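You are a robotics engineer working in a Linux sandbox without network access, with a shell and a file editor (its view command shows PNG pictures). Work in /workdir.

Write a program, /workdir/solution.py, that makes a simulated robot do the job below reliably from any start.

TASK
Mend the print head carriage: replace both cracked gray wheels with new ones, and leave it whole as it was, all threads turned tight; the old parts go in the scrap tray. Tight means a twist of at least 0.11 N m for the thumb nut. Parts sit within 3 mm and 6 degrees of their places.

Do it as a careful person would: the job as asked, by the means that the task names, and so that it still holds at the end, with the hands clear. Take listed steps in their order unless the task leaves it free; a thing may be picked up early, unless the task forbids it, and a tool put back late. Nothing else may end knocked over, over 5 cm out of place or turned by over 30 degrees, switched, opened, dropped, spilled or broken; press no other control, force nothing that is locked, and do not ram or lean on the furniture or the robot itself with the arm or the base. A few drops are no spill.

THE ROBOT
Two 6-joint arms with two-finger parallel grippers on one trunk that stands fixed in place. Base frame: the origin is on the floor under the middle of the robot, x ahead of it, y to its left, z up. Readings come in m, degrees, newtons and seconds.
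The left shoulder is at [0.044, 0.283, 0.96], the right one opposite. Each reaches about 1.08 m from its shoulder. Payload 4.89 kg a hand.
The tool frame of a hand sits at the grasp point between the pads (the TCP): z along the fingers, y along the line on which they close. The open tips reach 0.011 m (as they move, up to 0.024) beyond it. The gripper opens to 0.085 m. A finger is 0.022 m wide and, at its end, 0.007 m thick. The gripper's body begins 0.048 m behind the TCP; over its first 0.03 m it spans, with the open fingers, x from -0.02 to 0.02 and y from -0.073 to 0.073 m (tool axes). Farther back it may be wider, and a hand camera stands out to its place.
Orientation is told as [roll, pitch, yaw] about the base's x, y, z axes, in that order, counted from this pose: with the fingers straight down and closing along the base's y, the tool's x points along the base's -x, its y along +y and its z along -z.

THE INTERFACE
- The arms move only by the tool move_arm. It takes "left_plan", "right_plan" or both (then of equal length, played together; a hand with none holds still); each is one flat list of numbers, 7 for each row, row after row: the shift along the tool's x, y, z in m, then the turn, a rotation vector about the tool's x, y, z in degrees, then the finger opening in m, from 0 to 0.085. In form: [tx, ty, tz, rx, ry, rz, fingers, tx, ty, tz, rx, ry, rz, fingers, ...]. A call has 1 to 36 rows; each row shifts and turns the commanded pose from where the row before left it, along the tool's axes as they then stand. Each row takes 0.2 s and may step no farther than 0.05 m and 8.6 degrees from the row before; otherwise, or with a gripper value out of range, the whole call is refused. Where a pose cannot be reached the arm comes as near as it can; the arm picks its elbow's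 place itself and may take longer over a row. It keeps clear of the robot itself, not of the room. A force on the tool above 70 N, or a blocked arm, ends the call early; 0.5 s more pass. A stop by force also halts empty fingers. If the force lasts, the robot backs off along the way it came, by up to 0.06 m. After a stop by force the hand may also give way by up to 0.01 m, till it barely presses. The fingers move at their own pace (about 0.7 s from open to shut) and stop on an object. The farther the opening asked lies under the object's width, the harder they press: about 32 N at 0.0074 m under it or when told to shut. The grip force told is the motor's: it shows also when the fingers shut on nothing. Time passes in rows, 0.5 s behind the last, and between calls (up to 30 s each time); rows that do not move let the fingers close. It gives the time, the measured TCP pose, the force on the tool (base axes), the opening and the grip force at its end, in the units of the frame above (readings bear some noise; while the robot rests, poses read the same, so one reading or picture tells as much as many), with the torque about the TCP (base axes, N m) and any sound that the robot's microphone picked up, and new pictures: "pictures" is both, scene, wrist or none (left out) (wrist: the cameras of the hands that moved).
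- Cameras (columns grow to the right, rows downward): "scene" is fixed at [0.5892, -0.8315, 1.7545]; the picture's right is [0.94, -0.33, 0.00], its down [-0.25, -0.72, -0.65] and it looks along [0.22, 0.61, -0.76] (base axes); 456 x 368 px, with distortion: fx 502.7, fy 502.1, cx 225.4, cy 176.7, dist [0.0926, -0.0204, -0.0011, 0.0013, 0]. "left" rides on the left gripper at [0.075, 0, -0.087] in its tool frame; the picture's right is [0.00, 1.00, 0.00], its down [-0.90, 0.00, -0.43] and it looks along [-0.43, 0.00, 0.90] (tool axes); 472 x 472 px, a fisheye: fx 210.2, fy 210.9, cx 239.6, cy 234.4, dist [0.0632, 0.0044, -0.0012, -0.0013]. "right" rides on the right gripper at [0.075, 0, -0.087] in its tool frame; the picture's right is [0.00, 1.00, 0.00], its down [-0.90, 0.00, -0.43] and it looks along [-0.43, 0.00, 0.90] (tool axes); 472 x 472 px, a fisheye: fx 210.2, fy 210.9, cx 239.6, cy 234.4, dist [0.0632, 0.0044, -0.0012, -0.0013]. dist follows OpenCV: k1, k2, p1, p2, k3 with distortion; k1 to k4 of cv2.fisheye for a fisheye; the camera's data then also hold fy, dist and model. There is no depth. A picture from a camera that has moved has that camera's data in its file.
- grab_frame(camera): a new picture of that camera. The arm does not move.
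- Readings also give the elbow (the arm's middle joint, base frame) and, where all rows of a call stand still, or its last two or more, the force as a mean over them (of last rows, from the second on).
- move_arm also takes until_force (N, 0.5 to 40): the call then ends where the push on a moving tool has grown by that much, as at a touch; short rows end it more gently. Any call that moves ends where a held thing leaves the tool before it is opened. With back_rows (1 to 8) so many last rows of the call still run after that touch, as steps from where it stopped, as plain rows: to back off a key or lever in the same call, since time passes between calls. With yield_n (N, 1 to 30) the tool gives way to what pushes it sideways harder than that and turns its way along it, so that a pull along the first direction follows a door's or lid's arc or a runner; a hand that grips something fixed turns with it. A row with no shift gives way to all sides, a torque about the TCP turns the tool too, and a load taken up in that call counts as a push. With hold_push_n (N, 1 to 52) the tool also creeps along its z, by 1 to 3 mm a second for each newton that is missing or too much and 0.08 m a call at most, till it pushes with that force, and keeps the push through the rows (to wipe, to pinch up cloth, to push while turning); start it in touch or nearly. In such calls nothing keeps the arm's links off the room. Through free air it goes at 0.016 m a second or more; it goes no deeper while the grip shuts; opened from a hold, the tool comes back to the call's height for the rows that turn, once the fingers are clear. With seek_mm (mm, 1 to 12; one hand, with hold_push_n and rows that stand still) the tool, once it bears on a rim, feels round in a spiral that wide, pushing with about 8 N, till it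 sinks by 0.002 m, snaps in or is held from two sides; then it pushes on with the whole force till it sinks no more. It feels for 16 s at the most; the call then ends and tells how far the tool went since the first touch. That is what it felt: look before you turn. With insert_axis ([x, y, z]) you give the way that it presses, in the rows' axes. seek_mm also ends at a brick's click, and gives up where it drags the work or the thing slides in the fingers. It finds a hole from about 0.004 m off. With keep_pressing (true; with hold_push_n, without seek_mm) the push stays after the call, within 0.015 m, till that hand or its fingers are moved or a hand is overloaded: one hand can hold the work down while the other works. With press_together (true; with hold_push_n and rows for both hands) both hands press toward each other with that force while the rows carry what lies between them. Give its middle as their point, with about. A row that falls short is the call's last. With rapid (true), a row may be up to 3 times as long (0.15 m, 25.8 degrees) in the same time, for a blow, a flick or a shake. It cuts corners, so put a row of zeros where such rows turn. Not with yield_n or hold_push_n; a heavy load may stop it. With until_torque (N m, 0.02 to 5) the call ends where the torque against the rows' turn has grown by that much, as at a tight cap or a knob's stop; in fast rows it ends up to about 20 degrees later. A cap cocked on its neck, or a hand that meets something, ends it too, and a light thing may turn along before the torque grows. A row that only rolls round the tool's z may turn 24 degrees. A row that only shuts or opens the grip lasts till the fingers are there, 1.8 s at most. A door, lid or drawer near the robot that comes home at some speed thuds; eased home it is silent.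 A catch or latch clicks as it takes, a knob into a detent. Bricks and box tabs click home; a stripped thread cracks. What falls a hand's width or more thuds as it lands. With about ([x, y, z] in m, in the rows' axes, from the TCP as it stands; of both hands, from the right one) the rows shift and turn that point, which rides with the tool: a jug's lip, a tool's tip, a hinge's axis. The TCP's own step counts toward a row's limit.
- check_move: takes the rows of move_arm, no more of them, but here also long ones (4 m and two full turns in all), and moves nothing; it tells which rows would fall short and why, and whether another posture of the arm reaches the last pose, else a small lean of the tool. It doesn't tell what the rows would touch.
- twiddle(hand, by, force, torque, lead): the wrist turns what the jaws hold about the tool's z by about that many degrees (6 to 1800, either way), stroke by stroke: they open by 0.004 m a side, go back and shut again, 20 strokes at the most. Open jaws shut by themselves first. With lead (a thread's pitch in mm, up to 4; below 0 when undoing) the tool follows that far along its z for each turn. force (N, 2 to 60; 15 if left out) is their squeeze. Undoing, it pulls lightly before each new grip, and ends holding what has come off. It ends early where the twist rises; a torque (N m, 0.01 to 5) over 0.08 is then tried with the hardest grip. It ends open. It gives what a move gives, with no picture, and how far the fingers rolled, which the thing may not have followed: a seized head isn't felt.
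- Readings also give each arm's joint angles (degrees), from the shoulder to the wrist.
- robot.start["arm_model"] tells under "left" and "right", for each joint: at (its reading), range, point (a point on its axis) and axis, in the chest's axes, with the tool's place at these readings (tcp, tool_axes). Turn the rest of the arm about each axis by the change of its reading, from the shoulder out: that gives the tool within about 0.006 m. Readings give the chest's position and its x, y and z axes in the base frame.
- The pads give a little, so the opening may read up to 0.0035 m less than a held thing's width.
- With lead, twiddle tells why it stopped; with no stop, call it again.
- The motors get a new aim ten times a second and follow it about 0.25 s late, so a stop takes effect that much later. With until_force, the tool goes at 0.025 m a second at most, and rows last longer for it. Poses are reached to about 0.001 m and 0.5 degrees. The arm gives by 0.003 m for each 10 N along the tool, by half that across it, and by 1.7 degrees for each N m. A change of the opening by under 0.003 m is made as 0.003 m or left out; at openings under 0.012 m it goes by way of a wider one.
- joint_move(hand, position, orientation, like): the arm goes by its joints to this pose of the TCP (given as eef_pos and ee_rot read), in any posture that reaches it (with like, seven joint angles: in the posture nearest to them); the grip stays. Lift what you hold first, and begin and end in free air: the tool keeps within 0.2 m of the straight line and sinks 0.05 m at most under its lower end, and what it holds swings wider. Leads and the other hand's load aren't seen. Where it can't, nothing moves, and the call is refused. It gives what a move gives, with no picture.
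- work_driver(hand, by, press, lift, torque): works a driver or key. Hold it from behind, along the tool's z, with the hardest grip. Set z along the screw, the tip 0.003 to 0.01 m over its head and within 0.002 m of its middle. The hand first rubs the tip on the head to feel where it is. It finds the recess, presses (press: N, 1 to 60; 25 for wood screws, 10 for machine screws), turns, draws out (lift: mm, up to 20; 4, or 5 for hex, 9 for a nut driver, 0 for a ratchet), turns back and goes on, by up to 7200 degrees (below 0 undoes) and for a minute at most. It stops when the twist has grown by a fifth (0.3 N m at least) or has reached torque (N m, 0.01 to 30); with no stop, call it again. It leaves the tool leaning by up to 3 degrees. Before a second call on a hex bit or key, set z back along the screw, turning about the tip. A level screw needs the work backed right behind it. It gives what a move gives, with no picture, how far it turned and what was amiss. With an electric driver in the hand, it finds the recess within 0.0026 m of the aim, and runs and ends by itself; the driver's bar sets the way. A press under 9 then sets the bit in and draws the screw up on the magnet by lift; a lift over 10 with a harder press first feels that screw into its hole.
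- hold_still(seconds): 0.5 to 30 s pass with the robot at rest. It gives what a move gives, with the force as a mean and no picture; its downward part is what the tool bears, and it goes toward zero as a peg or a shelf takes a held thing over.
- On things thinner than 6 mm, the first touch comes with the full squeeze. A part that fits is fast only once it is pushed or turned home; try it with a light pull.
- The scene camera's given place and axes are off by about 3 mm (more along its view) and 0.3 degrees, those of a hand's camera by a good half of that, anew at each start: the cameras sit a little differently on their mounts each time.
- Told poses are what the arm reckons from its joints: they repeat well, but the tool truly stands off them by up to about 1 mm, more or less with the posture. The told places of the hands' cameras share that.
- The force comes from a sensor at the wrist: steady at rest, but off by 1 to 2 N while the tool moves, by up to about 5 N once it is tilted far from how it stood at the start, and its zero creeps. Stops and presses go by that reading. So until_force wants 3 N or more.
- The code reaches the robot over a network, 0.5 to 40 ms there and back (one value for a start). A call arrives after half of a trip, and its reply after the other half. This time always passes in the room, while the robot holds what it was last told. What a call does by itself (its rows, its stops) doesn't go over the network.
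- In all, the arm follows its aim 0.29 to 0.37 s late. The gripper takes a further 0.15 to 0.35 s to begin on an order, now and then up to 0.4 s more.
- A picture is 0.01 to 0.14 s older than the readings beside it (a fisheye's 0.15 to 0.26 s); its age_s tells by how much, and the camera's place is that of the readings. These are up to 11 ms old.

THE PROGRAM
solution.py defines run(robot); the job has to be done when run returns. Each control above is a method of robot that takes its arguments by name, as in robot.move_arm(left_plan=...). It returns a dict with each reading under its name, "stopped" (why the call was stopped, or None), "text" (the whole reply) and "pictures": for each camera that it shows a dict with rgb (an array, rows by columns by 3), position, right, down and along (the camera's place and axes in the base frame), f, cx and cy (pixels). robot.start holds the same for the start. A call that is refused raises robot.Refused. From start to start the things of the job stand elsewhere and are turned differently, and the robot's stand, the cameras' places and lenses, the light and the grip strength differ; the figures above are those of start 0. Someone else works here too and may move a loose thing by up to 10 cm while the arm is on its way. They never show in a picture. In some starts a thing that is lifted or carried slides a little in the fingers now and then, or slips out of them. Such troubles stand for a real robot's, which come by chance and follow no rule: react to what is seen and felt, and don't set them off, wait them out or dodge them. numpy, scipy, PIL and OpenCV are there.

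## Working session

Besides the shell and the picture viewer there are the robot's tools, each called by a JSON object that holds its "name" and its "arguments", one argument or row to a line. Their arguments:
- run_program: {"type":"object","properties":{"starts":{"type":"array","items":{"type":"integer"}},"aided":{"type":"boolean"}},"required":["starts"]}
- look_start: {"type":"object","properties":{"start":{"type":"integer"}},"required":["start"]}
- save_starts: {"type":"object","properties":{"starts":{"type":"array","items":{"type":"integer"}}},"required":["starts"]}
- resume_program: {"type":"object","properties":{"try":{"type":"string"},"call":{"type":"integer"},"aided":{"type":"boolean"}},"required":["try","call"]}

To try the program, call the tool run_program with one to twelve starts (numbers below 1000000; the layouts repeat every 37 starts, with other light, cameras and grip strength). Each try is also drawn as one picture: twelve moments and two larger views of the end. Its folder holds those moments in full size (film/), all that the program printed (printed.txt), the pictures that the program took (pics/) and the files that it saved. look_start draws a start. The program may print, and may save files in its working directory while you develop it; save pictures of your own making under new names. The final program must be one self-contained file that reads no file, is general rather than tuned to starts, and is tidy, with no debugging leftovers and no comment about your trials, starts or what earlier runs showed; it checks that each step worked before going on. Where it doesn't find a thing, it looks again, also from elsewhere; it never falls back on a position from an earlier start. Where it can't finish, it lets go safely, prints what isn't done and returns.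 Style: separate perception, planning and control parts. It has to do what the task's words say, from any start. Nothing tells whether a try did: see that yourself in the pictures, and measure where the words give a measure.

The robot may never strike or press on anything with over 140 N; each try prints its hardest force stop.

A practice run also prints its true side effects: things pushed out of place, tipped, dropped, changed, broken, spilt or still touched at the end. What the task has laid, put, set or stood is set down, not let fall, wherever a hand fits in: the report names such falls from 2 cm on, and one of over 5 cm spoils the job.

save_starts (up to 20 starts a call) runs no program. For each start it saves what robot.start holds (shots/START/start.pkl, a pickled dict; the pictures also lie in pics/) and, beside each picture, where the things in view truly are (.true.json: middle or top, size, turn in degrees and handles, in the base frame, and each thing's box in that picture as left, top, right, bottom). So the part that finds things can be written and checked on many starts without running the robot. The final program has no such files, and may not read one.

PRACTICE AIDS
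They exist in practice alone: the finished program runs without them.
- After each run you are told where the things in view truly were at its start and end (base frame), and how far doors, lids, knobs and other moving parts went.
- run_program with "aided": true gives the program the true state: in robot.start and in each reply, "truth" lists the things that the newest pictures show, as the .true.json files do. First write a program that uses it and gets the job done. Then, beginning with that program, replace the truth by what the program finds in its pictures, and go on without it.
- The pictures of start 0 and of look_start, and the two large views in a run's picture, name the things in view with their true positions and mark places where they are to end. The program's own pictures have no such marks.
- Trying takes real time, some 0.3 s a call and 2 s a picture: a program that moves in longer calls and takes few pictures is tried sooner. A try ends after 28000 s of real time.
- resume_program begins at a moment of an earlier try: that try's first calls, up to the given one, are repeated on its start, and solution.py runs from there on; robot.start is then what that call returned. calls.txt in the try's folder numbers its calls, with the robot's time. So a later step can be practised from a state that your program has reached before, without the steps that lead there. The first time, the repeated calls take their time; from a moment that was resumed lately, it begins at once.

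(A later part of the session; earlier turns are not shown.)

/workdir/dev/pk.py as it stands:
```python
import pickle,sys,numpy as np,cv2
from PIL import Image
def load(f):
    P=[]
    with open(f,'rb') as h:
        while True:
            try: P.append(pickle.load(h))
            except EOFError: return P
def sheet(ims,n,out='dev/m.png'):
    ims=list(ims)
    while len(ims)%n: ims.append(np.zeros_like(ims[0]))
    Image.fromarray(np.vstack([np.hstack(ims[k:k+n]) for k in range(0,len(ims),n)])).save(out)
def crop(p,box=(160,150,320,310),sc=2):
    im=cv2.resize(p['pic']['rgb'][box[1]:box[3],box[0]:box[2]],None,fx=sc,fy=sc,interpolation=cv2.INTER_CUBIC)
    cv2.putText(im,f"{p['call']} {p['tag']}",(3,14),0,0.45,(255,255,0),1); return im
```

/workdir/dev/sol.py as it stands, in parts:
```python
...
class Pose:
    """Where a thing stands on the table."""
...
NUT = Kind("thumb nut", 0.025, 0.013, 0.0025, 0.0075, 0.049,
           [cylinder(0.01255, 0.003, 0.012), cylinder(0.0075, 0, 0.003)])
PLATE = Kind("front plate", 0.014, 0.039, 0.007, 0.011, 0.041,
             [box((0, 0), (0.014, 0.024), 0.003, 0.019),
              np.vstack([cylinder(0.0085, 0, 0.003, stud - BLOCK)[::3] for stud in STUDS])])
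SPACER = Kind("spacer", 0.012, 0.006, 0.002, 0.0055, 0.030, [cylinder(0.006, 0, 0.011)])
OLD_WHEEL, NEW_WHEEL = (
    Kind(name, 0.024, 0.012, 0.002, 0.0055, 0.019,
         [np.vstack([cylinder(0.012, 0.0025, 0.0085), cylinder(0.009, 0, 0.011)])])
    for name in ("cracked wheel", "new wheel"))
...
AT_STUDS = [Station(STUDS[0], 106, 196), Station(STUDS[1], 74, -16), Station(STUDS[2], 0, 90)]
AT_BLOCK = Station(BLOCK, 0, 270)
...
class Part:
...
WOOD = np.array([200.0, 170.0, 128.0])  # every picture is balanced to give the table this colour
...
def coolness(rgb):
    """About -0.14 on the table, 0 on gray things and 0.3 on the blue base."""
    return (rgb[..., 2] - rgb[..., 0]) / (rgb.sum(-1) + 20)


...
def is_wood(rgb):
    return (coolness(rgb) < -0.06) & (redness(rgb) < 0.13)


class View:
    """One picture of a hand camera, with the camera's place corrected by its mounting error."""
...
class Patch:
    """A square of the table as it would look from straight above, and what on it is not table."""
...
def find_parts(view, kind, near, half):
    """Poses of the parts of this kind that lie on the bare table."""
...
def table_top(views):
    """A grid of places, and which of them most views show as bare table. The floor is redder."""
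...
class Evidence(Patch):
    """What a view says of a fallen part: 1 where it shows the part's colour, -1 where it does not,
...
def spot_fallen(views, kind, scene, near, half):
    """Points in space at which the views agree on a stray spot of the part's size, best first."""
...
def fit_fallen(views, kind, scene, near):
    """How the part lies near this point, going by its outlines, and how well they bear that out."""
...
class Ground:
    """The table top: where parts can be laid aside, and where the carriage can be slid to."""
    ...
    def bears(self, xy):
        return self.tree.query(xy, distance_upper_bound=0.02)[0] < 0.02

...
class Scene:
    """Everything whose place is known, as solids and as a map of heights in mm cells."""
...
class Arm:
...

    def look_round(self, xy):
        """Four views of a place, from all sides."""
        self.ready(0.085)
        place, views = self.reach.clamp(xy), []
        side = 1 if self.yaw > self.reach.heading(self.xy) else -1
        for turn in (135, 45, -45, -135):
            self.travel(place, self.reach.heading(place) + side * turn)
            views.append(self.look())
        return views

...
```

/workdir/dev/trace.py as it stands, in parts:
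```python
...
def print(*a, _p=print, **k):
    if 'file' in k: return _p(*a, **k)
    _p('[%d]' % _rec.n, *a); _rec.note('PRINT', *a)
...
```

View /workdir/runs/020_start6/film.png

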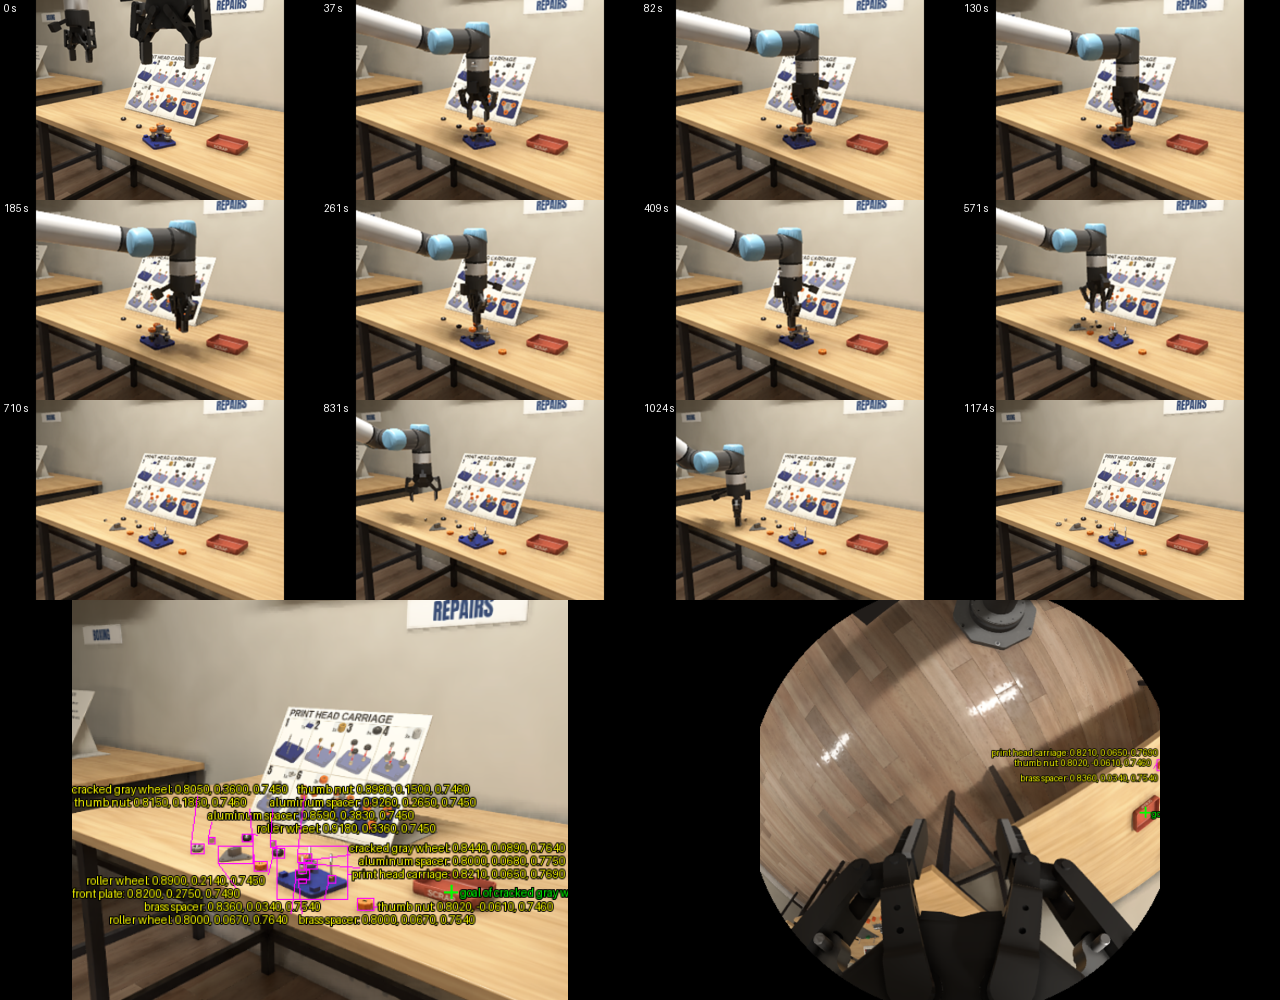

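```bash
cd /workdir && cp solution.py dev/sol.py && cat > dev/g1.py <<'E'
import sys; sys.path.insert(0,'dev')
from pk import *
from sol import *
P=load('runs/020_start6/pics.pks')
ps=[p for p in P if 337<p['call']<=346 and 'look_round' in p['tag']][:4]+[p for p in P if 445<p['call']<=454][:4]
ims=[]
for p in ps:
    v=View(p['pic'],p['mount'],p['w']); 
    pa=Patch(v,(0.855,0.379),0.05,0.006,0.00033)
    im=np.clip(pa.rgb,0,255).astype(np.uint8)[::-1,::-1].copy(); im[~pa.seen[::-1,::-1]]//=2
    cv2.putText(im,str(p['call']),(3,14),0,0.45,(255,255,0),1); ims.append(im)
sheet(ims,4)
E
python dev/g1.py
```

```text
(no output)
```

View /workdir/dev/m.png

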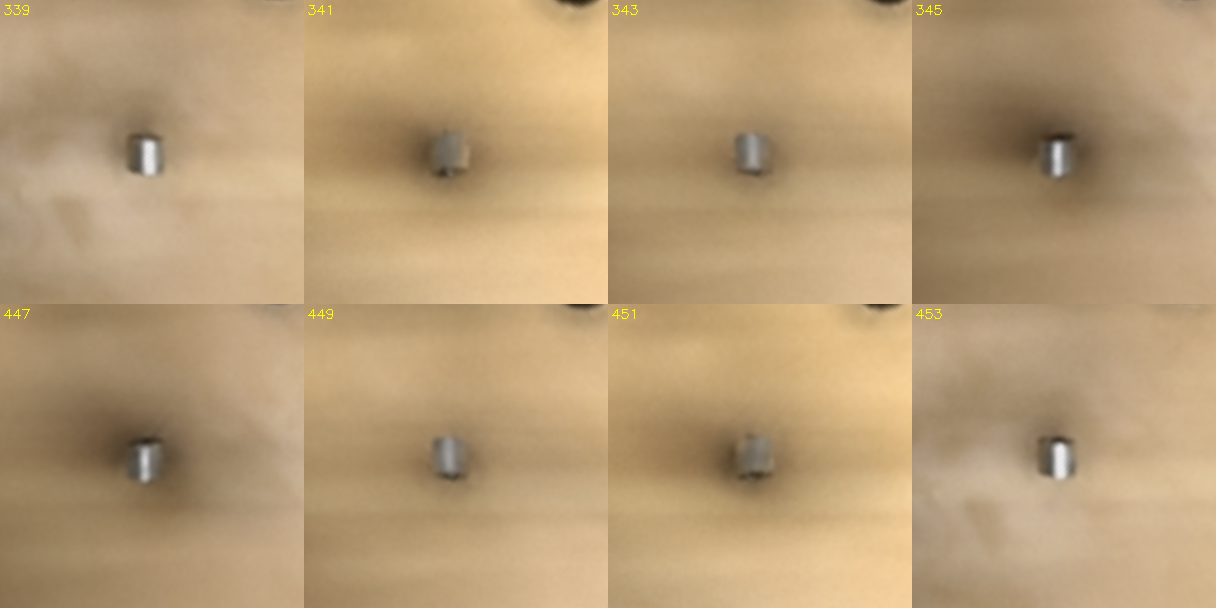

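```bash
cd /workdir && cat > dev/g2.py <<'E'
import sys,glob,os,re; sys.path.insert(0,'dev')
from pk import *
# cache the survey pictures of one run per start
os.makedirs('dev/surv',exist_ok=True)
for d in sorted(glob.glob('runs/0[12]*'),reverse=True):
    st=int(d.split('start')[1])
    if os.path.exists(f'dev/surv/{st}.pk') or not os.path.exists(d+'/pics.pks'): continue
    P=[]
    with open(d+'/pics.pks','rb') as h:
        while len(P)<5:
            try: P.append(pickle.load(h))
            except EOFError: break
    if len(P)==5 and all('survey' in p['tag'] for p in P): pickle.dump(P,open(f'dev/surv/{st}.pk','wb'))
print(sorted(int(f[:-3]) for f in os.listdir('dev/surv')))
E
python dev/g2.py; cat > dev/g3.py <<'E'
import sys; sys.path.insert(0,'dev')
from pk import *
from sol import *
P=load('runs/020_start6/pics.pks')
V=[View(p['pic'],p['mount'],p['w']) for p in P[:5]]
car=Pose(np.array([0.82,0.0666]),262); tray=Pose(np.array([0.9395,-0.1395]),90); wheels=[Pose(np.array(x)) for x in ([0.918,0.336],[0.89,0.214])]
g=Ground(*table_top(V),car,tray,wheels)
print(g.bears(np.array([0.855,0.379])))
parts=[Part(NUT,AT_STUDS[0],Pose(np.array(x))) for x in ([.898,.15],[.802,-.061],[.815,.185])]+[Part(PLATE,AT_BLOCK,Pose(np.array([.82,.275]),-91))]+[Part(NEW_WHEEL,AT_STUDS[0],w) for w in wheels]
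sc=Scene(g,car,tray,parts)
for a,b in ((337,346),(445,454)):
    vs=[View(p['pic'],p['mount'],p['w']) for p in P if a<p['call']<=b and 'look_round' in p['tag']][:4]
    pts=spot_fallen(vs,SPACER,sc,np.array([.8502,.3793]),0.2); print(pts)
    for p in pts: print(fit_fallen(vs,SPACER,sc,p))
    ims=[]
    for v in vs:
        e=Evidence(v,SPACER,sc,np.array([.855,.379,.745]),0.05,0.001)
        ims.append(cv2.resize(np.dstack([(e.votes+1)*127]*3).astype(np.uint8)[::-1,::-1],(300,300),interpolation=0))
    sheet(ims,4)
E
python dev/g3.py
```

```text
[0, 1, 2, 3, 4, 5, 6, 7, 8, 9, 10, 11, 12, 13, 14, 15, 17, 18, 19, 20, 21, 23, 25, 27, 28, 31, 32, 35, 36]Traceback (most recent call last):
  File "/workdir/dev/g3.py", line 8, in <module>
    print(g.bears(np.array([0.855,0.379])))
    ~~~~~^^^^^^^^^^^^^^^^^^^^^^^^^^^^^^^^^^
  File "/workdir/dev/sol.py", line 1790, in print
    _p('[%d]' % _rec.n, *a); _rec.note('PRINT', *a)
                ^^^^^^
AttributeError: 'NoneType' object has no attribute 'n'
```

```bash
cd /workdir && cat > mk.sh <<'E'
#!/bin/sh
cd /workdir && cat src/a_head.py src/b_see.py src/c_find.py src/d_plan.py src/e_arm.py src/f_job.py > dev/sol.py
E
chmod +x mk.sh; ./mk.sh; python dev/g3.py
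```

```text
True
[array([0.8542, 0.3813, 0.748 ]), array([0.9262, 0.2653, 0.748 ]), array([0.8442, 0.3073, 0.748 ])]
(Lie(kind=Kind(name='spacer', width=0.012, radius=0.006, hold=0.002, middle=0.0055, seat=0.03, solids=[array([[ 6.00000000e-03,  0.00000000e+00,  0.00000000e+00],
       [ 5.94866917e-03,  7.83157153e-04,  0.00000000e+00],
       [ 5.79555496e-03,  1.55291427e-03,  0.00000000e+00],
       [ 5.54327720e-03,  2.29610059e-03,  0.00000000e+00],
       [ 5.19615242e-03,  3.00000000e-03,  0.00000000e+00],
       [ 4.76012004e-03,  3.65256857e-03,  0.00000000e+00],
       [ 4.24264069e-03,  4.24264069e-03,  0.00000000e+00],
       [ 3.65256857e-03,  4.76012004e-03,  0.00000000e+00],
       [ 3.00000000e-03,  5.19615242e-03,  0.00000000e+00],
       [ 2.29610059e-03,  5.54327720e-03,  0.00000000e+00],
       [ 1.55291427e-03,  5.79555496e-03,  0.00000000e+00],
       [ 7.83157153e-04,  5.94866917e-03,  0.00000000e+00],
       [ 3.67394040e-19,  6.00000000e-03,  0.00000000e+00],
       [-7.83157153e-04,  5.94866917e-03,  0.00000000e+00],
       [-1.55291427e-03,  5.79555496e-03,  0.00000000e+00],
       [-2.29610059e-03,  5.54327720e-03,  0.00000000e+00],
       [-3.00000000e-03,  5.19615242e-03,  0.00000000e+00],
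       [-3.65256857e-03,  4.76012004e-03,  0.00000000e+00],
       [-4.24264069e-03,  4.24264069e-03,  0.00000000e+00],
       [-4.76012004e-03,  3.65256857e-03,  0.00000000e+00],
       [-5.19615242e-03,  3.00000000e-03,  0.00000000e+00],
       [-5.54327720e-03,  2.29610059e-03,  0.00000000e+00],
       [-5.79555496e-03,  1.55291427e-03,  0.00000000e+00],
       [-5.94866917e-03,  7.83157153e-04,  0.00000000e+00],
       [-6.00000000e-03,  7.34788079e-19,  0.00000000e+00],
       [-5.94866917e-03, -7.83157153e-04,  0.00000000e+00],
       [-5.79555496e-03, -1.55291427e-03,  0.00000000e+00],
       [-5.54327720e-03, -2.29610059e-03,  0.00000000e+00],
       [-5.19615242e-03, -3.00000000e-03,  0.00000000e+00],
       [-4.76012004e-03, -3.65256857e-03,  0.00000000e+00],
       [-4.24264069e-03, -4.24264069e-03,  0.00000000e+00],
       [-3.65256857e-03, -4.76012004e-03,  0.00000000e+00],
       [-3.00000000e-03, -5.19615242e-03,  0.00000000e+00],
       [-2.29610059e-03, -5.54327720e-03,  0.00000000e+00],
       [-1.55291427e-03, -5.79555496e-03,  0.00000000e+00],
       [-7.83157153e-04, -5.94866917e-03,  0.00000000e+00],
       [-1.10218212e-18, -6.00000000e-03,  0.00000000e+00],
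       [ 7.83157153e-04, -5.94866917e-03,  0.00000000e+00],
       [ 1.55291427e-03, -5.79555496e-03,  0.00000000e+00],
       [ 2.29610059e-03, -5.54327720e-03,  0.00000000e+00],
       [ 3.00000000e-03, -5.19615242e-03,  0.00000000e+00],
       [ 3.65256857e-03, -4.76012004e-03,  0.00000000e+00],
       [ 4.24264069e-03, -4.24264069e-03,  0.00000000e+00],
       [ 4.76012004e-03, -3.65256857e-03,  0.00000000e+00],
       [ 5.19615242e-03, -3.00000000e-03,  0.00000000e+00],
       [ 5.54327720e-03, -2.29610059e-03,  0.00000000e+00],
       [ 5.79555496e-03, -1.55291427e-03,  0.00000000e+00],
       [ 5.94866917e-03, -7.83157153e-04,  0.00000000e+00],
       [ 6.00000000e-03,  0.00000000e+00,  1.10000000e-02],
       [ 5.94866917e-03,  7.83157153e-04,  1.10000000e-02],
       [ 5.79555496e-03,  1.55291427e-03,  1.10000000e-02],
       [ 5.54327720e-03,  2.29610059e-03,  1.10000000e-02],
       [ 5.19615242e-03,  3.00000000e-03,  1.10000000e-02],
       [ 4.76012004e-03,  3.65256857e-03,  1.10000000e-02],
       [ 4.24264069e-03,  4.24264069e-03,  1.10000000e-02],
       [ 3.65256857e-03,  4.76012004e-03,  1.10000000e-02],
       [ 3.00000000e-03,  5.19615242e-03,  1.10000000e-02],
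       [ 2.29610059e-03,  5.54327720e-03,  1.10000000e-02],
       [ 1.55291427e-03,  5.79555496e-03,  1.10000000e-02],
       [ 7.83157153e-04,  5.94866917e-03,  1.10000000e-02],
       [ 3.67394040e-19,  6.00000000e-03,  1.10000000e-02],
       [-7.83157153e-04,  5.94866917e-03,  1.10000000e-02],
       [-1.55291427e-03,  5.79555496e-03,  1.10000000e-02],
       [-2.29610059e-03,  5.54327720e-03,  1.10000000e-02],
       [-3.00000000e-03,  5.19615242e-03,  1.10000000e-02],
       [-3.65256857e-03,  4.76012004e-03,  1.10000000e-02],
       [-4.24264069e-03,  4.24264069e-03,  1.10000000e-02],
       [-4.76012004e-03,  3.65256857e-03,  1.10000000e-02],
       [-5.19615242e-03,  3.00000000e-03,  1.10000000e-02],
       [-5.54327720e-03,  2.29610059e-03,  1.10000000e-02],
       [-5.79555496e-03,  1.55291427e-03,  1.10000000e-02],
       [-5.94866917e-03,  7.83157153e-04,  1.10000000e-02],
       [-6.00000000e-03,  7.34788079e-19,  1.10000000e-02],
       [-5.94866917e-03, -7.83157153e-04,  1.10000000e-02],
       [-5.79555496e-03, -1.55291427e-03,  1.10000000e-02],
       [-5.54327720e-03, -2.29610059e-03,  1.10000000e-02],
       [-5.19615242e-03, -3.00000000e-03,  1.10000000e-02],
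       [-4.76012004e-03, -3.65256857e-03,  1.10000000e-02],
       [-4.24264069e-03, -4.24264069e-03,  1.10000000e-02],
       [-3.65256857e-03, -4.76012004e-03,  1.10000000e-02],
       [-3.00000000e-03, -5.19615242e-03,  1.10000000e-02],
       [-2.29610059e-03, -5.54327720e-03,  1.10000000e-02],
       [-1.55291427e-03, -5.79555496e-03,  1.10000000e-02],
       [-7.83157153e-04, -5.94866917e-03,  1.10000000e-02],
       [-1.10218212e-18, -6.00000000e-03,  1.10000000e-02],
       [ 7.83157153e-04, -5.94866917e-03,  1.10000000e-02],
       [ 1.55291427e-03, -5.79555496e-03,  1.10000000e-02],
       [ 2.29610059e-03, -5.54327720e-03,  1.10000000e-02],
       [ 3.00000000e-03, -5.19615242e-03,  1.10000000e-02],
       [ 3.65256857e-03, -4.76012004e-03,  1.10000000e-02],
       [ 4.24264069e-03, -4.24264069e-03,  1.10000000e-02],
       [ 4.76012004e-03, -3.65256857e-03,  1.10000000e-02],
       [ 5.19615242e-03, -3.00000000e-03,  1.10000000e-02],
       [ 5.54327720e-03, -2.29610059e-03,  1.10000000e-02],
       [ 5.79555496e-03, -1.55291427e-03,  1.10000000e-02],
       [ 5.94866917e-03, -7.83157153e-04,  1.10000000e-02]])]), centre=array([0.85391417, 0.38054827, 0.7455    ]), axes=array([[-1.45647659e-16,  1.31372778e-03, -9.99999137e-01],
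       [-2.16840434e-19, -9.99999137e-01, -1.31372778e-03],
       [-1.00000000e+00,  0.00000000e+00,  1.87419248e-16]])), np.float64(-0.005769366687081206))
(Lie(kind=Kind(name='spacer', width=0.012, radius=0.006, hold=0.002, middle=0.0055, seat=0.03, solids=[array([[ 6.00000000e-03,  0.00000000e+00,  0.00000000e+00],
       [ 5.94866917e-03,  7.83157153e-04,  0.00000000e+00],
       [ 5.79555496e-03,  1.55291427e-03,  0.00000000e+00],
       [ 5.54327720e-03,  2.29610059e-03,  0.00000000e+00],
       [ 5.19615242e-03,  3.00000000e-03,  0.00000000e+00],
       [ 4.76012004e-03,  3.65256857e-03,  0.00000000e+00],
       [ 4.24264069e-03,  4.24264069e-03,  0.00000000e+00],
       [ 3.65256857e-03,  4.76012004e-03,  0.00000000e+00],
       [ 3.00000000e-03,  5.19615242e-03,  0.00000000e+00],
       [ 2.29610059e-03,  5.54327720e-03,  0.00000000e+00],
       [ 1.55291427e-03,  5.79555496e-03,  0.00000000e+00],
       [ 7.83157153e-04,  5.94866917e-03,  0.00000000e+00],
       [ 3.67394040e-19,  6.00000000e-03,  0.00000000e+00],
       [-7.83157153e-04,  5.94866917e-03,  0.00000000e+00],
       [-1.55291427e-03,  5.79555496e-03,  0.00000000e+00],
       [-2.29610059e-03,  5.54327720e-03,  0.00000000e+00],
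       [-3.00000000e-03,  5.19615242e-03,  0.00000000e+00],
       [-3.65256857e-03,  4.76012004e-03,  0.00000000e+00],
       [-4.24264069e-03,  4.24264069e-03,  0.00000000e+00],
       [-4.76012004e-03,  3.65256857e-03,  0.00000000e+00],
       [-5.19615242e-03,  3.00000000e-03,  0.00000000e+00],
       [-5.54327720e-03,  2.29610059e-03,  0.00000000e+00],
       [-5.79555496e-03,  1.55291427e-03,  0.00000000e+00],
       [-5.94866917e-03,  7.83157153e-04,  0.00000000e+00],
       [-6.00000000e-03,  7.34788079e-19,  0.00000000e+00],
       [-5.94866917e-03, -7.83157153e-04,  0.00000000e+00],
       [-5.79555496e-03, -1.55291427e-03,  0.00000000e+00],
       [-5.54327720e-03, -2.29610059e-03,  0.00000000e+00],
       [-5.19615242e-03, -3.00000000e-03,  0.00000000e+00],
       [-4.76012004e-03, -3.65256857e-03,  0.00000000e+00],
       [-4.24264069e-03, -4.24264069e-03,  0.00000000e+00],
       [-3.65256857e-03, -4.76012004e-03,  0.00000000e+00],
       [-3.00000000e-03, -5.19615242e-03,  0.00000000e+00],
       [-2.29610059e-03, -5.54327720e-03,  0.00000000e+00],
       [-1.55291427e-03, -5.79555496e-03,  0.00000000e+00],
       [-7.83157153e-04, -5.94866917e-03,  0.00000000e+00],
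       [-1.10218212e-18, -6.00000000e-03,  0.00000000e+00],
       [ 7.83157153e-04, -5.94866917e-03,  0.00000000e+00],
       [ 1.55291427e-03, -5.79555496e-03,  0.00000000e+00],
       [ 2.29610059e-03, -5.54327720e-03,  0.00000000e+00],
       [ 3.00000000e-03, -5.19615242e-03,  0.00000000e+00],
       [ 3.65256857e-03, -4.76012004e-03,  0.00000000e+00],
       [ 4.24264069e-03, -4.24264069e-03,  0.00000000e+00],
       [ 4.76012004e-03, -3.65256857e-03,  0.00000000e+00],
       [ 5.19615242e-03, -3.00000000e-03,  0.00000000e+00],
       [ 5.54327720e-03, -2.29610059e-03,  0.00000000e+00],
       [ 5.79555496e-03, -1.55291427e-03,  0.00000000e+00],
       [ 5.94866917e-03, -7.83157153e-04,  0.00000000e+00],
       [ 6.00000000e-03,  0.00000000e+00,  1.10000000e-02],
       [ 5.94866917e-03,  7.83157153e-04,  1.10000000e-02],
       [ 5.79555496e-03,  1.55291427e-03,  1.10000000e-02],
       [ 5.54327720e-03,  2.29610059e-03,  1.10000000e-02],
       [ 5.19615242e-03,  3.00000000e-03,  1.10000000e-02],
       [ 4.76012004e-03,  3.65256857e-03,  1.10000000e-02],
       [ 4.24264069e-03,  4.24264069e-03,  1.10000000e-02],
       [ 3.65256857e-03,  4.76012004e-03,  1.10000000e-02],
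       [ 3.00000000e-03,  5.19615242e-03,  1.10000000e-02],
       [ 2.29610059e-03,  5.54327720e-03,  1.10000000e-02],
       [ 1.55291427e-03,  5.79555496e-03,  1.10000000e-02],
       [ 7.83157153e-04,  5.94866917e-03,  1.10000000e-02],
       [ 3.67394040e-19,  6.00000000e-03,  1.10000000e-02],
       [-7.83157153e-04,  5.94866917e-03,  1.10000000e-02],
       [-1.55291427e-03,  5.79555496e-03,  1.10000000e-02],
       [-2.29610059e-03,  5.54327720e-03,  1.10000000e-02],
       [-3.00000000e-03,  5.19615242e-03,  1.10000000e-02],
       [-3.65256857e-03,  4.76012004e-03,  1.10000000e-02],
       [-4.24264069e-03,  4.24264069e-03,  1.10000000e-02],
       [-4.76012004e-03,  3.65256857e-03,  1.10000000e-02],
       [-5.19615242e-03,  3.00000000e-03,  1.10000000e-02],
       [-5.54327720e-03,  2.29610059e-03,  1.10000000e-02],
       [-5.79555496e-03,  1.55291427e-03,  1.10000000e-02],
       [-5.94866917e-03,  7.83157153e-04,  1.10000000e-02],
       [-6.00000000e-03,  7.34788079e-19,  1.10000000e-02],
       [-5.94866917e-03, -7.83157153e-04,  1.10000000e-02],
       [-5.79555496e-03, -1.55291427e-03,  1.10000000e-02],
       [-5.54327720e-03, -2.29610059e-03,  1.10000000e-02],
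       [-5.19615242e-03, -3.00000000e-03,  1.10000000e-02],
       [-4.76012004e-03, -3.65256857e-03,  1.10000000e-02],
       [-4.24264069e-03, -4.24264069e-03,  1.10000000e-02],
       [-3.65256857e-03, -4.76012004e-03,  1.10000000e-02],
       [-3.00000000e-03, -5.19615242e-03,  1.10000000e-02],
       [-2.29610059e-03, -5.54327720e-03,  1.10000000e-02],
       [-1.55291427e-03, -5.79555496e-03,  1.10000000e-02],
       [-7.83157153e-04, -5.94866917e-03,  1.10000000e-02],
       [-1.10218212e-18, -6.00000000e-03,  1.10000000e-02],
       [ 7.83157153e-04, -5.94866917e-03,  1.10000000e-02],
       [ 1.55291427e-03, -5.79555496e-03,  1.10000000e-02],
       [ 2.29610059e-03, -5.54327720e-03,  1.10000000e-02],
       [ 3.00000000e-03, -5.19615242e-03,  1.10000000e-02],
       [ 3.65256857e-03, -4.76012004e-03,  1.10000000e-02],
       [ 4.24264069e-03, -4.24264069e-03,  1.10000000e-02],
       [ 4.76012004e-03, -3.65256857e-03,  1.10000000e-02],
       [ 5.19615242e-03, -3.00000000e-03,  1.10000000e-02],
       [ 5.54327720e-03, -2.29610059e-03,  1.10000000e-02],
       [ 5.79555496e-03, -1.55291427e-03,  1.10000000e-02],
       [ 5.94866917e-03, -7.83157153e-04,  1.10000000e-02]])]), centre=array([0.92553588, 0.26450377, 0.7455    ]), axes=array([[1., 0., 0.],
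       [0., 1., 0.],
       [0., 0., 1.]])), np.float64(-0.17049473278719288))
(Lie(kind=Kind(name='spacer', width=0.012, radius=0.006, hold=0.002, middle=0.0055, seat=0.03, solids=[array([[ 6.00000000e-03,  0.00000000e+00,  0.00000000e+00],
       [ 5.94866917e-03,  7.83157153e-04,  0.00000000e+00],
       [ 5.79555496e-03,  1.55291427e-03,  0.00000000e+00],
       [ 5.54327720e-03,  2.29610059e-03,  0.00000000e+00],
       [ 5.19615242e-03,  3.00000000e-03,  0.00000000e+00],
       [ 4.76012004e-03,  3.65256857e-03,  0.00000000e+00],
       [ 4.24264069e-03,  4.24264069e-03,  0.00000000e+00],
       [ 3.65256857e-03,  4.76012004e-03,  0.00000000e+00],
       [ 3.00000000e-03,  5.19615242e-03,  0.00000000e+00],
       [ 2.29610059e-03,  5.54327720e-03,  0.00000000e+00],
       [ 1.55291427e-03,  5.79555496e-03,  0.00000000e+00],
       [ 7.83157153e-04,  5.94866917e-03,  0.00000000e+00],
       [ 3.67394040e-19,  6.00000000e-03,  0.00000000e+00],
       [-7.83157153e-04,  5.94866917e-03,  0.00000000e+00],
       [-1.55291427e-03,  5.79555496e-03,  0.00000000e+00],
       [-2.29610059e-03,  5.54327720e-03,  0.00000000e+00],
       [-3.00000000e-03,  5.19615242e-03,  0.00000000e+00],
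       [-3.65256857e-03,  4.76012004e-03,  0.00000000e+00],
       [-4.24264069e-03,  4.24264069e-03,  0.00000000e+00],
       [-4.76012004e-03,  3.65256857e-03,  0.00000000e+00],
       [-5.19615242e-03,  3.00000000e-03,  0.00000000e+00],
       [-5.54327720e-03,  2.29610059e-03,  0.00000000e+00],
       [-5.79555496e-03,  1.55291427e-03,  0.00000000e+00],
       [-5.94866917e-03,  7.83157153e-04,  0.00000000e+00],
       [-6.00000000e-03,  7.34788079e-19,  0.00000000e+00],
       [-5.94866917e-03, -7.83157153e-04,  0.00000000e+00],
       [-5.79555496e-03, -1.55291427e-03,  0.00000000e+00],
       [-5.54327720e-03, -2.29610059e-03,  0.00000000e+00],
       [-5.19615242e-03, -3.00000000e-03,  0.00000000e+00],
       [-4.76012004e-03, -3.65256857e-03,  0.00000000e+00],
       [-4.24264069e-03, -4.24264069e-03,  0.00000000e+00],
       [-3.65256857e-03, -4.76012004e-03,  0.00000000e+00],
       [-3.00000000e-03, -5.19615242e-03,  0.00000000e+00],
       [-2.29610059e-03, -5.54327720e-03,  0.00000000e+00],
       [-1.55291427e-03, -5.79555496e-03,  0.00000000e+00],
       [-7.83157153e-04, -5.94866917e-03,  0.00000000e+00],
       [-1.10218212e-18, -6.00000000e-03,  0.00000000e+00],
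       [ 7.83157153e-04, -5.94866917e-03,  0.00000000e+00],
       [ 1.55291427e-03, -5.79555496e-03,  0.00000000e+00],
       [ 2.29610059e-03, -5.54327720e-03,  0.00000000e+00],
       [ 3.00000000e-03, -5.19615242e-03,  0.00000000e+00],
       [ 3.65256857e-03, -4.76012004e-03,  0.00000000e+00],
       [ 4.24264069e-03, -4.24264069e-03,  0.00000000e+00],
       [ 4.76012004e-03, -3.65256857e-03,  0.00000000e+00],
< truncated lines 243-349 >
...e-03,  1.10000000e-02],
       [ 5.19615242e-03,  3.00000000e-03,  1.10000000e-02],
       [ 4.76012004e-03,  3.65256857e-03,  1.10000000e-02],
       [ 4.24264069e-03,  4.24264069e-03,  1.10000000e-02],
       [ 3.65256857e-03,  4.76012004e-03,  1.10000000e-02],
       [ 3.00000000e-03,  5.19615242e-03,  1.10000000e-02],
       [ 2.29610059e-03,  5.54327720e-03,  1.10000000e-02],
       [ 1.55291427e-03,  5.79555496e-03,  1.10000000e-02],
       [ 7.83157153e-04,  5.94866917e-03,  1.10000000e-02],
       [ 3.67394040e-19,  6.00000000e-03,  1.10000000e-02],
       [-7.83157153e-04,  5.94866917e-03,  1.10000000e-02],
       [-1.55291427e-03,  5.79555496e-03,  1.10000000e-02],
       [-2.29610059e-03,  5.54327720e-03,  1.10000000e-02],
       [-3.00000000e-03,  5.19615242e-03,  1.10000000e-02],
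       [-3.65256857e-03,  4.76012004e-03,  1.10000000e-02],
       [-4.24264069e-03,  4.24264069e-03,  1.10000000e-02],
       [-4.76012004e-03,  3.65256857e-03,  1.10000000e-02],
       [-5.19615242e-03,  3.00000000e-03,  1.10000000e-02],
       [-5.54327720e-03,  2.29610059e-03,  1.10000000e-02],
       [-5.79555496e-03,  1.55291427e-03,  1.10000000e-02],
       [-5.94866917e-03,  7.83157153e-04,  1.10000000e-02],
       [-6.00000000e-03,  7.34788079e-19,  1.10000000e-02],
       [-5.94866917e-03, -7.83157153e-04,  1.10000000e-02],
       [-5.79555496e-03, -1.55291427e-03,  1.10000000e-02],
       [-5.54327720e-03, -2.29610059e-03,  1.10000000e-02],
       [-5.19615242e-03, -3.00000000e-03,  1.10000000e-02],
       [-4.76012004e-03, -3.65256857e-03,  1.10000000e-02],
       [-4.24264069e-03, -4.24264069e-03,  1.10000000e-02],
       [-3.65256857e-03, -4.76012004e-03,  1.10000000e-02],
       [-3.00000000e-03, -5.19615242e-03,  1.10000000e-02],
       [-2.29610059e-03, -5.54327720e-03,  1.10000000e-02],
       [-1.55291427e-03, -5.79555496e-03,  1.10000000e-02],
       [-7.83157153e-04, -5.94866917e-03,  1.10000000e-02],
       [-1.10218212e-18, -6.00000000e-03,  1.10000000e-02],
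       [ 7.83157153e-04, -5.94866917e-03,  1.10000000e-02],
       [ 1.55291427e-03, -5.79555496e-03,  1.10000000e-02],
       [ 2.29610059e-03, -5.54327720e-03,  1.10000000e-02],
       [ 3.00000000e-03, -5.19615242e-03,  1.10000000e-02],
       [ 3.65256857e-03, -4.76012004e-03,  1.10000000e-02],
       [ 4.24264069e-03, -4.24264069e-03,  1.10000000e-02],
       [ 4.76012004e-03, -3.65256857e-03,  1.10000000e-02],
       [ 5.19615242e-03, -3.00000000e-03,  1.10000000e-02],
       [ 5.54327720e-03, -2.29610059e-03,  1.10000000e-02],
       [ 5.79555496e-03, -1.55291427e-03,  1.10000000e-02],
       [ 5.94866917e-03, -7.83157153e-04,  1.10000000e-02]])]), centre=array([0.85422531, 0.38044509, 0.7455    ]), axes=array([[-1.71805387e-16, -2.18495277e-02, -9.99761271e-01],
       [ 3.46944695e-18, -9.99761271e-01,  2.18495277e-02],
       [-1.00000000e+00,  0.00000000e+00,  1.61261521e-16]])), np.float64(0.1792482546572471))
(Lie(kind=Kind(name='spacer', width=0.012, radius=0.006, hold=0.002, middle=0.0055, seat=0.03, solids=[array([[ 6.00000000e-03,  0.00000000e+00,  0.00000000e+00],
       [ 5.94866917e-03,  7.83157153e-04,  0.00000000e+00],
       [ 5.79555496e-03,  1.55291427e-03,  0.00000000e+00],
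       [ 5.54327720e-03,  2.29610059e-03,  0.00000000e+00],
       [ 5.19615242e-03,  3.00000000e-03,  0.00000000e+00],
       [ 4.76012004e-03,  3.65256857e-03,  0.00000000e+00],
       [ 4.24264069e-03,  4.24264069e-03,  0.00000000e+00],
       [ 3.65256857e-03,  4.76012004e-03,  0.00000000e+00],
       [ 3.00000000e-03,  5.19615242e-03,  0.00000000e+00],
       [ 2.29610059e-03,  5.54327720e-03,  0.00000000e+00],
       [ 1.55291427e-03,  5.79555496e-03,  0.00000000e+00],
       [ 7.83157153e-04,  5.94866917e-03,  0.00000000e+00],
       [ 3.67394040e-19,  6.00000000e-03,  0.00000000e+00],
       [-7.83157153e-04,  5.94866917e-03,  0.00000000e+00],
       [-1.55291427e-03,  5.79555496e-03,  0.00000000e+00],
       [-2.29610059e-03,  5.54327720e-03,  0.00000000e+00],
       [-3.00000000e-03,  5.19615242e-03,  0.00000000e+00],
       [-3.65256857e-03,  4.76012004e-03,  0.00000000e+00],
       [-4.24264069e-03,  4.24264069e-03,  0.00000000e+00],
       [-4.76012004e-03,  3.65256857e-03,  0.00000000e+00],
       [-5.19615242e-03,  3.00000000e-03,  0.00000000e+00],
       [-5.54327720e-03,  2.29610059e-03,  0.00000000e+00],
       [-5.79555496e-03,  1.55291427e-03,  0.00000000e+00],
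       [-5.94866917e-03,  7.83157153e-04,  0.00000000e+00],
       [-6.00000000e-03,  7.34788079e-19,  0.00000000e+00],
       [-5.94866917e-03, -7.83157153e-04,  0.00000000e+00],
       [-5.79555496e-03, -1.55291427e-03,  0.00000000e+00],
       [-5.54327720e-03, -2.29610059e-03,  0.00000000e+00],
       [-5.19615242e-03, -3.00000000e-03,  0.00000000e+00],
       [-4.76012004e-03, -3.65256857e-03,  0.00000000e+00],
       [-4.24264069e-03, -4.24264069e-03,  0.00000000e+00],
       [-3.65256857e-03, -4.76012004e-03,  0.00000000e+00],
       [-3.00000000e-03, -5.19615242e-03,  0.00000000e+00],
       [-2.29610059e-03, -5.54327720e-03,  0.00000000e+00],
       [-1.55291427e-03, -5.79555496e-03,  0.00000000e+00],
       [-7.83157153e-04, -5.94866917e-03,  0.00000000e+00],
       [-1.10218212e-18, -6.00000000e-03,  0.00000000e+00],
       [ 7.83157153e-04, -5.94866917e-03,  0.00000000e+00],
       [ 1.55291427e-03, -5.79555496e-03,  0.00000000e+00],
       [ 2.29610059e-03, -5.54327720e-03,  0.00000000e+00],
       [ 3.00000000e-03, -5.19615242e-03,  0.00000000e+00],
       [ 3.65256857e-03, -4.76012004e-03,  0.00000000e+00],
       [ 4.24264069e-03, -4.24264069e-03,  0.00000000e+00],
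       [ 4.76012004e-03, -3.65256857e-03,  0.00000000e+00],
       [ 5.19615242e-03, -3.00000000e-03,  0.00000000e+00],
       [ 5.54327720e-03, -2.29610059e-03,  0.00000000e+00],
       [ 5.79555496e-03, -1.55291427e-03,  0.00000000e+00],
       [ 5.94866917e-03, -7.83157153e-04,  0.00000000e+00],
       [ 6.00000000e-03,  0.00000000e+00,  1.10000000e-02],
       [ 5.94866917e-03,  7.83157153e-04,  1.10000000e-02],
       [ 5.79555496e-03,  1.55291427e-03,  1.10000000e-02],
       [ 5.54327720e-03,  2.29610059e-03,  1.10000000e-02],
       [ 5.19615242e-03,  3.00000000e-03,  1.10000000e-02],
       [ 4.76012004e-03,  3.65256857e-03,  1.10000000e-02],
       [ 4.24264069e-03,  4.24264069e-03,  1.10000000e-02],
       [ 3.65256857e-03,  4.76012004e-03,  1.10000000e-02],
       [ 3.00000000e-03,  5.19615242e-03,  1.10000000e-02],
       [ 2.29610059e-03,  5.54327720e-03,  1.10000000e-02],
       [ 1.55291427e-03,  5.79555496e-03,  1.10000000e-02],
       [ 7.83157153e-04,  5.94866917e-03,  1.10000000e-02],
       [ 3.67394040e-19,  6.00000000e-03,  1.10000000e-02],
       [-7.83157153e-04,  5.94866917e-03,  1.10000000e-02],
       [-1.55291427e-03,  5.79555496e-03,  1.10000000e-02],
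       [-2.29610059e-03,  5.54327720e-03,  1.10000000e-02],
       [-3.00000000e-03,  5.19615242e-03,  1.10000000e-02],
       [-3.65256857e-03,  4.76012004e-03,  1.10000000e-02],
       [-4.24264069e-03,  4.24264069e-03,  1.10000000e-02],
       [-4.76012004e-03,  3.65256857e-03,  1.10000000e-02],
       [-5.19615242e-03,  3.00000000e-03,  1.10000000e-02],
       [-5.54327720e-03,  2.29610059e-03,  1.10000000e-02],
       [-5.79555496e-03,  1.55291427e-03,  1.10000000e-02],
       [-5.94866917e-03,  7.83157153e-04,  1.10000000e-02],
       [-6.00000000e-03,  7.34788079e-19,  1.10000000e-02],
       [-5.94866917e-03, -7.83157153e-04,  1.10000000e-02],
       [-5.79555496e-03, -1.55291427e-03,  1.10000000e-02],
       [-5.54327720e-03, -2.29610059e-03,  1.10000000e-02],
       [-5.19615242e-03, -3.00000000e-03,  1.10000000e-02],
       [-4.76012004e-03, -3.65256857e-03,  1.10000000e-02],
       [-4.24264069e-03, -4.24264069e-03,  1.10000000e-02],
       [-3.65256857e-03, -4.76012004e-03,  1.10000000e-02],
       [-3.00000000e-03, -5.19615242e-03,  1.10000000e-02],
       [-2.29610059e-03, -5.54327720e-03,  1.10000000e-02],
       [-1.55291427e-03, -5.79555496e-03,  1.10000000e-02],
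       [-7.83157153e-04, -5.94866917e-03,  1.10000000e-02],
       [-1.10218212e-18, -6.00000000e-03,  1.10000000e-02],
       [ 7.83157153e-04, -5.94866917e-03,  1.10000000e-02],
       [ 1.55291427e-03, -5.79555496e-03,  1.10000000e-02],
       [ 2.29610059e-03, -5.54327720e-03,  1.10000000e-02],
       [ 3.00000000e-03, -5.19615242e-03,  1.10000000e-02],
       [ 3.65256857e-03, -4.76012004e-03,  1.10000000e-02],
       [ 4.24264069e-03, -4.24264069e-03,  1.10000000e-02],
       [ 4.76012004e-03, -3.65256857e-03,  1.10000000e-02],
       [ 5.19615242e-03, -3.00000000e-03,  1.10000000e-02],
       [ 5.54327720e-03, -2.29610059e-03,  1.10000000e-02],
       [ 5.79555496e-03, -1.55291427e-03,  1.10000000e-02],
       [ 5.94866917e-03, -7.83157153e-04,  1.10000000e-02]])]), centre=array([0.92572134, 0.26429433, 0.7455    ]), axes=array([[1., 0., 0.],
       [0., 1., 0.],
       [0., 0., 1.]])), np.float64(-0.21466022949519384))
(Lie(kind=Kind(name='spacer', width=0.012, radius=0.006, hold=0.002, middle=0.0055, seat=0.03, solids=[array([[ 6.00000000e-03,  0.00000000e+00,  0.00000000e+00],
       [ 5.94866917e-03,  7.83157153e-04,  0.00000000e+00],
       [ 5.79555496e-03,  1.55291427e-03,  0.00000000e+00],
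       [ 5.54327720e-03,  2.29610059e-03,  0.00000000e+00],
       [ 5.19615242e-03,  3.00000000e-03,  0.00000000e+00],
       [ 4.76012004e-03,  3.65256857e-03,  0.00000000e+00],
       [ 4.24264069e-03,  4.24264069e-03,  0.00000000e+00],
       [ 3.65256857e-03,  4.76012004e-03,  0.00000000e+00],
       [ 3.00000000e-03,  5.19615242e-03,  0.00000000e+00],
       [ 2.29610059e-03,  5.54327720e-03,  0.00000000e+00],
       [ 1.55291427e-03,  5.79555496e-03,  0.00000000e+00],
       [ 7.83157153e-04,  5.94866917e-03,  0.00000000e+00],
       [ 3.67394040e-19,  6.00000000e-03,  0.00000000e+00],
       [-7.83157153e-04,  5.94866917e-03,  0.00000000e+00],
       [-1.55291427e-03,  5.79555496e-03,  0.00000000e+00],
       [-2.29610059e-03,  5.54327720e-03,  0.00000000e+00],
       [-3.00000000e-03,  5.19615242e-03,  0.00000000e+00],
       [-3.65256857e-03,  4.76012004e-03,  0.00000000e+00],
       [-4.24264069e-03,  4.24264069e-03,  0.00000000e+00],
       [-4.76012004e-03,  3.65256857e-03,  0.00000000e+00],
       [-5.19615242e-03,  3.00000000e-03,  0.00000000e+00],
       [-5.54327720e-03,  2.29610059e-03,  0.00000000e+00],
       [-5.79555496e-03,  1.55291427e-03,  0.00000000e+00],
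       [-5.94866917e-03,  7.83157153e-04,  0.00000000e+00],
       [-6.00000000e-03,  7.34788079e-19,  0.00000000e+00],
       [-5.94866917e-03, -7.83157153e-04,  0.00000000e+00],
       [-5.79555496e-03, -1.55291427e-03,  0.00000000e+00],
       [-5.54327720e-03, -2.29610059e-03,  0.00000000e+00],
       [-5.19615242e-03, -3.00000000e-03,  0.00000000e+00],
       [-4.76012004e-03, -3.65256857e-03,  0.00000000e+00],
       [-4.24264069e-03, -4.24264069e-03,  0.00000000e+00],
       [-3.65256857e-03, -4.76012004e-03,  0.00000000e+00],
       [-3.00000000e-03, -5.19615242e-03,  0.00000000e+00],
       [-2.29610059e-03, -5.54327720e-03,  0.00000000e+00],
       [-1.55291427e-03, -5.79555496e-03,  0.00000000e+00],
       [-7.83157153e-04, -5.94866917e-03,  0.00000000e+00],
       [-1.10218212e-18, -6.00000000e-03,  0.00000000e+00],
       [ 7.83157153e-04, -5.94866917e-03,  0.00000000e+00],
       [ 1.55291427e-03, -5.79555496e-03,  0.00000000e+00],
       [ 2.29610059e-03, -5.54327720e-03,  0.00000000e+00],
       [ 3.00000000e-03, -5.19615242e-03,  0.00000000e+00],
       [ 3.65256857e-03, -4.76012004e-03,  0.00000000e+00],
       [ 4.24264069e-03, -4.24264069e-03,  0.00000000e+00],
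       [ 4.76012004e-03, -3.65256857e-03,  0.00000000e+00],
       [ 5.19615242e-03, -3.00000000e-03,  0.00000000e+00],
       [ 5.54327720e-03, -2.29610059e-03,  0.00000000e+00],
       [ 5.79555496e-03, -1.55291427e-03,  0.00000000e+00],
       [ 5.94866917e-03, -7.83157153e-04,  0.00000000e+00],
       [ 6.00000000e-03,  0.00000000e+00,  1.10000000e-02],
       [ 5.94866917e-03,  7.83157153e-04,  1.10000000e-02],
       [ 5.79555496e-03,  1.55291427e-03,  1.10000000e-02],
       [ 5.54327720e-03,  2.29610059e-03,  1.10000000e-02],
       [ 5.19615242e-03,  3.00000000e-03,  1.10000000e-02],
       [ 4.76012004e-03,  3.65256857e-03,  1.10000000e-02],
       [ 4.24264069e-03,  4.24264069e-03,  1.10000000e-02],
       [ 3.65256857e-03,  4.76012004e-03,  1.10000000e-02],
       [ 3.00000000e-03,  5.19615242e-03,  1.10000000e-02],
       [ 2.29610059e-03,  5.54327720e-03,  1.10000000e-02],
       [ 1.55291427e-03,  5.79555496e-03,  1.10000000e-02],
       [ 7.83157153e-04,  5.94866917e-03,  1.10000000e-02],
       [ 3.67394040e-19,  6.00000000e-03,  1.10000000e-02],
       [-7.83157153e-04,  5.94866917e-03,  1.10000000e-02],
       [-1.55291427e-03,  5.79555496e-03,  1.10000000e-02],
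       [-2.29610059e-03,  5.54327720e-03,  1.10000000e-02],
       [-3.00000000e-03,  5.19615242e-03,  1.10000000e-02],
       [-3.65256857e-03,  4.76012004e-03,  1.10000000e-02],
       [-4.24264069e-03,  4.24264069e-03,  1.10000000e-02],
       [-4.76012004e-03,  3.65256857e-03,  1.10000000e-02],
       [-5.19615242e-03,  3.00000000e-03,  1.10000000e-02],
       [-5.54327720e-03,  2.29610059e-03,  1.10000000e-02],
       [-5.79555496e-03,  1.55291427e-03,  1.10000000e-02],
       [-5.94866917e-03,  7.83157153e-04,  1.10000000e-02],
       [-6.00000000e-03,  7.34788079e-19,  1.10000000e-02],
       [-5.94866917e-03, -7.83157153e-04,  1.10000000e-02],
       [-5.79555496e-03, -1.55291427e-03,  1.10000000e-02],
       [-5.54327720e-03, -2.29610059e-03,  1.10000000e-02],
       [-5.19615242e-03, -3.00000000e-03,  1.10000000e-02],
       [-4.76012004e-03, -3.65256857e-03,  1.10000000e-02],
       [-4.24264069e-03, -4.24264069e-03,  1.10000000e-02],
       [-3.65256857e-03, -4.76012004e-03,  1.10000000e-02],
       [-3.00000000e-03, -5.19615242e-03,  1.10000000e-02],
       [-2.29610059e-03, -5.54327720e-03,  1.10000000e-02],
       [-1.55291427e-03, -5.79555496e-03,  1.10000000e-02],
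       [-7.83157153e-04, -5.94866917e-03,  1.10000000e-02],
       [-1.10218212e-18, -6.00000000e-03,  1.10000000e-02],
       [ 7.83157153e-04, -5.94866917e-03,  1.10000000e-02],
       [ 1.55291427e-03, -5.79555496e-03,  1.10000000e-02],
       [ 2.29610059e-03, -5.54327720e-03,  1.10000000e-02],
       [ 3.00000000e-03, -5.19615242e-03,  1.10000000e-02],
       [ 3.65256857e-03, -4.76012004e-03,  1.10000000e-02],
       [ 4.24264069e-03, -4.24264069e-03,  1.10000000e-02],
       [ 4.76012004e-03, -3.65256857e-03,  1.10000000e-02],
       [ 5.19615242e-03, -3.00000000e-03,  1.10000000e-02],
       [ 5.54327720e-03, -2.29610059e-03,  1.10000000e-02],
       [ 5.79555496e-03, -1.55291427e-03,  1.10000000e-02],
       [ 5.94866917e-03, -7.83157153e-04,  1.10000000e-02]])]), centre=array([0.84286402, 0.30431667, 0.7455    ]), axes=array([[1., 0., 0.],
       [0., 1., 0.],
       [0., 0., 1.]])), np.float64(0.6624824506200143))
```

```bash
cd /workdir && cat > dev/g3.py <<'E'
import sys; sys.path.insert(0,'dev')
from pk import *
from sol import *
P=load('runs/020_start6/pics.pks')
ps=[p for p in P if 337<p['call']<=346 and 'look_round' in p['tag']][:4]+[p for p in P if 305<p['call']<=322 and 'look_round' in p['tag']][:2]
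rows=[[],[],[]]
for k,p in enumerate(ps):
    v=View(p['pic'],p['mount'],p['w']); c=(0.855,0.379) if k<4 else (0.926,0.265)
    pa=Patch(v,c,0.05,0.007,0.001)
    wood=(is_wood(pa.rgb)&pa.seen).astype(np.float32)[...,None]
    table=(cv2.blur(pa.rgb*wood,(70,70))+0.01*WOOD)/(cv2.blur(wood,(70,70))[...,None]+0.01)
    d=coolness(pa.rgb)-coolness(table)
    R=lambda a:cv2.resize(np.ascontiguousarray(a[25:76,25:76][::-1,::-1]).astype(np.uint8),(204,204),interpolation=0)
    rows[0].append(R(np.clip(pa.rgb,0,255))); rows[1].append(R(np.dstack([np.clip(128+d*1000,0,255)]*3))); rows[2].append(R(np.dstack([pa.gray*255,pa.red*255,pa.blue*255])))
    print(p['call'],'table coolness %.3f'%coolness(table[50,50]),'d',np.round(np.percentile(d[46:55,46:55],[10,50,90]),3),'bg',np.round(np.percentile(d[pa.seen],[1,50,97]),3),[np.round(q.xy,3) for q in find_parts(v,SPACER,np.array(c),0.03)])
sheet(sum(rows,[]),6)
E
python dev/g3.py
```

```text
339 table coolness -0.112 d [0.012 0.086 0.109] bg [-0.024 -0.     0.02 ] []
341 table coolness -0.154 d [0.015 0.067 0.086] bg [-0.03  -0.001  0.012] []
343 table coolness -0.144 d [0.011 0.096 0.127] bg [-0.018 -0.001  0.012] [array([0.855, 0.381])]
345 table coolness -0.139 d [0.002 0.105 0.144] bg [-0.033 -0.     0.018] [array([0.854, 0.38 ])]
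307 table coolness -0.137 d [0.001 0.087 0.119] bg [-0.029 -0.001  0.079] [array([0.926, 0.269])]
309 table coolness -0.149 d [0.014 0.098 0.127] bg [-0.021 -0.003  0.062] [array([0.928, 0.269])]
```

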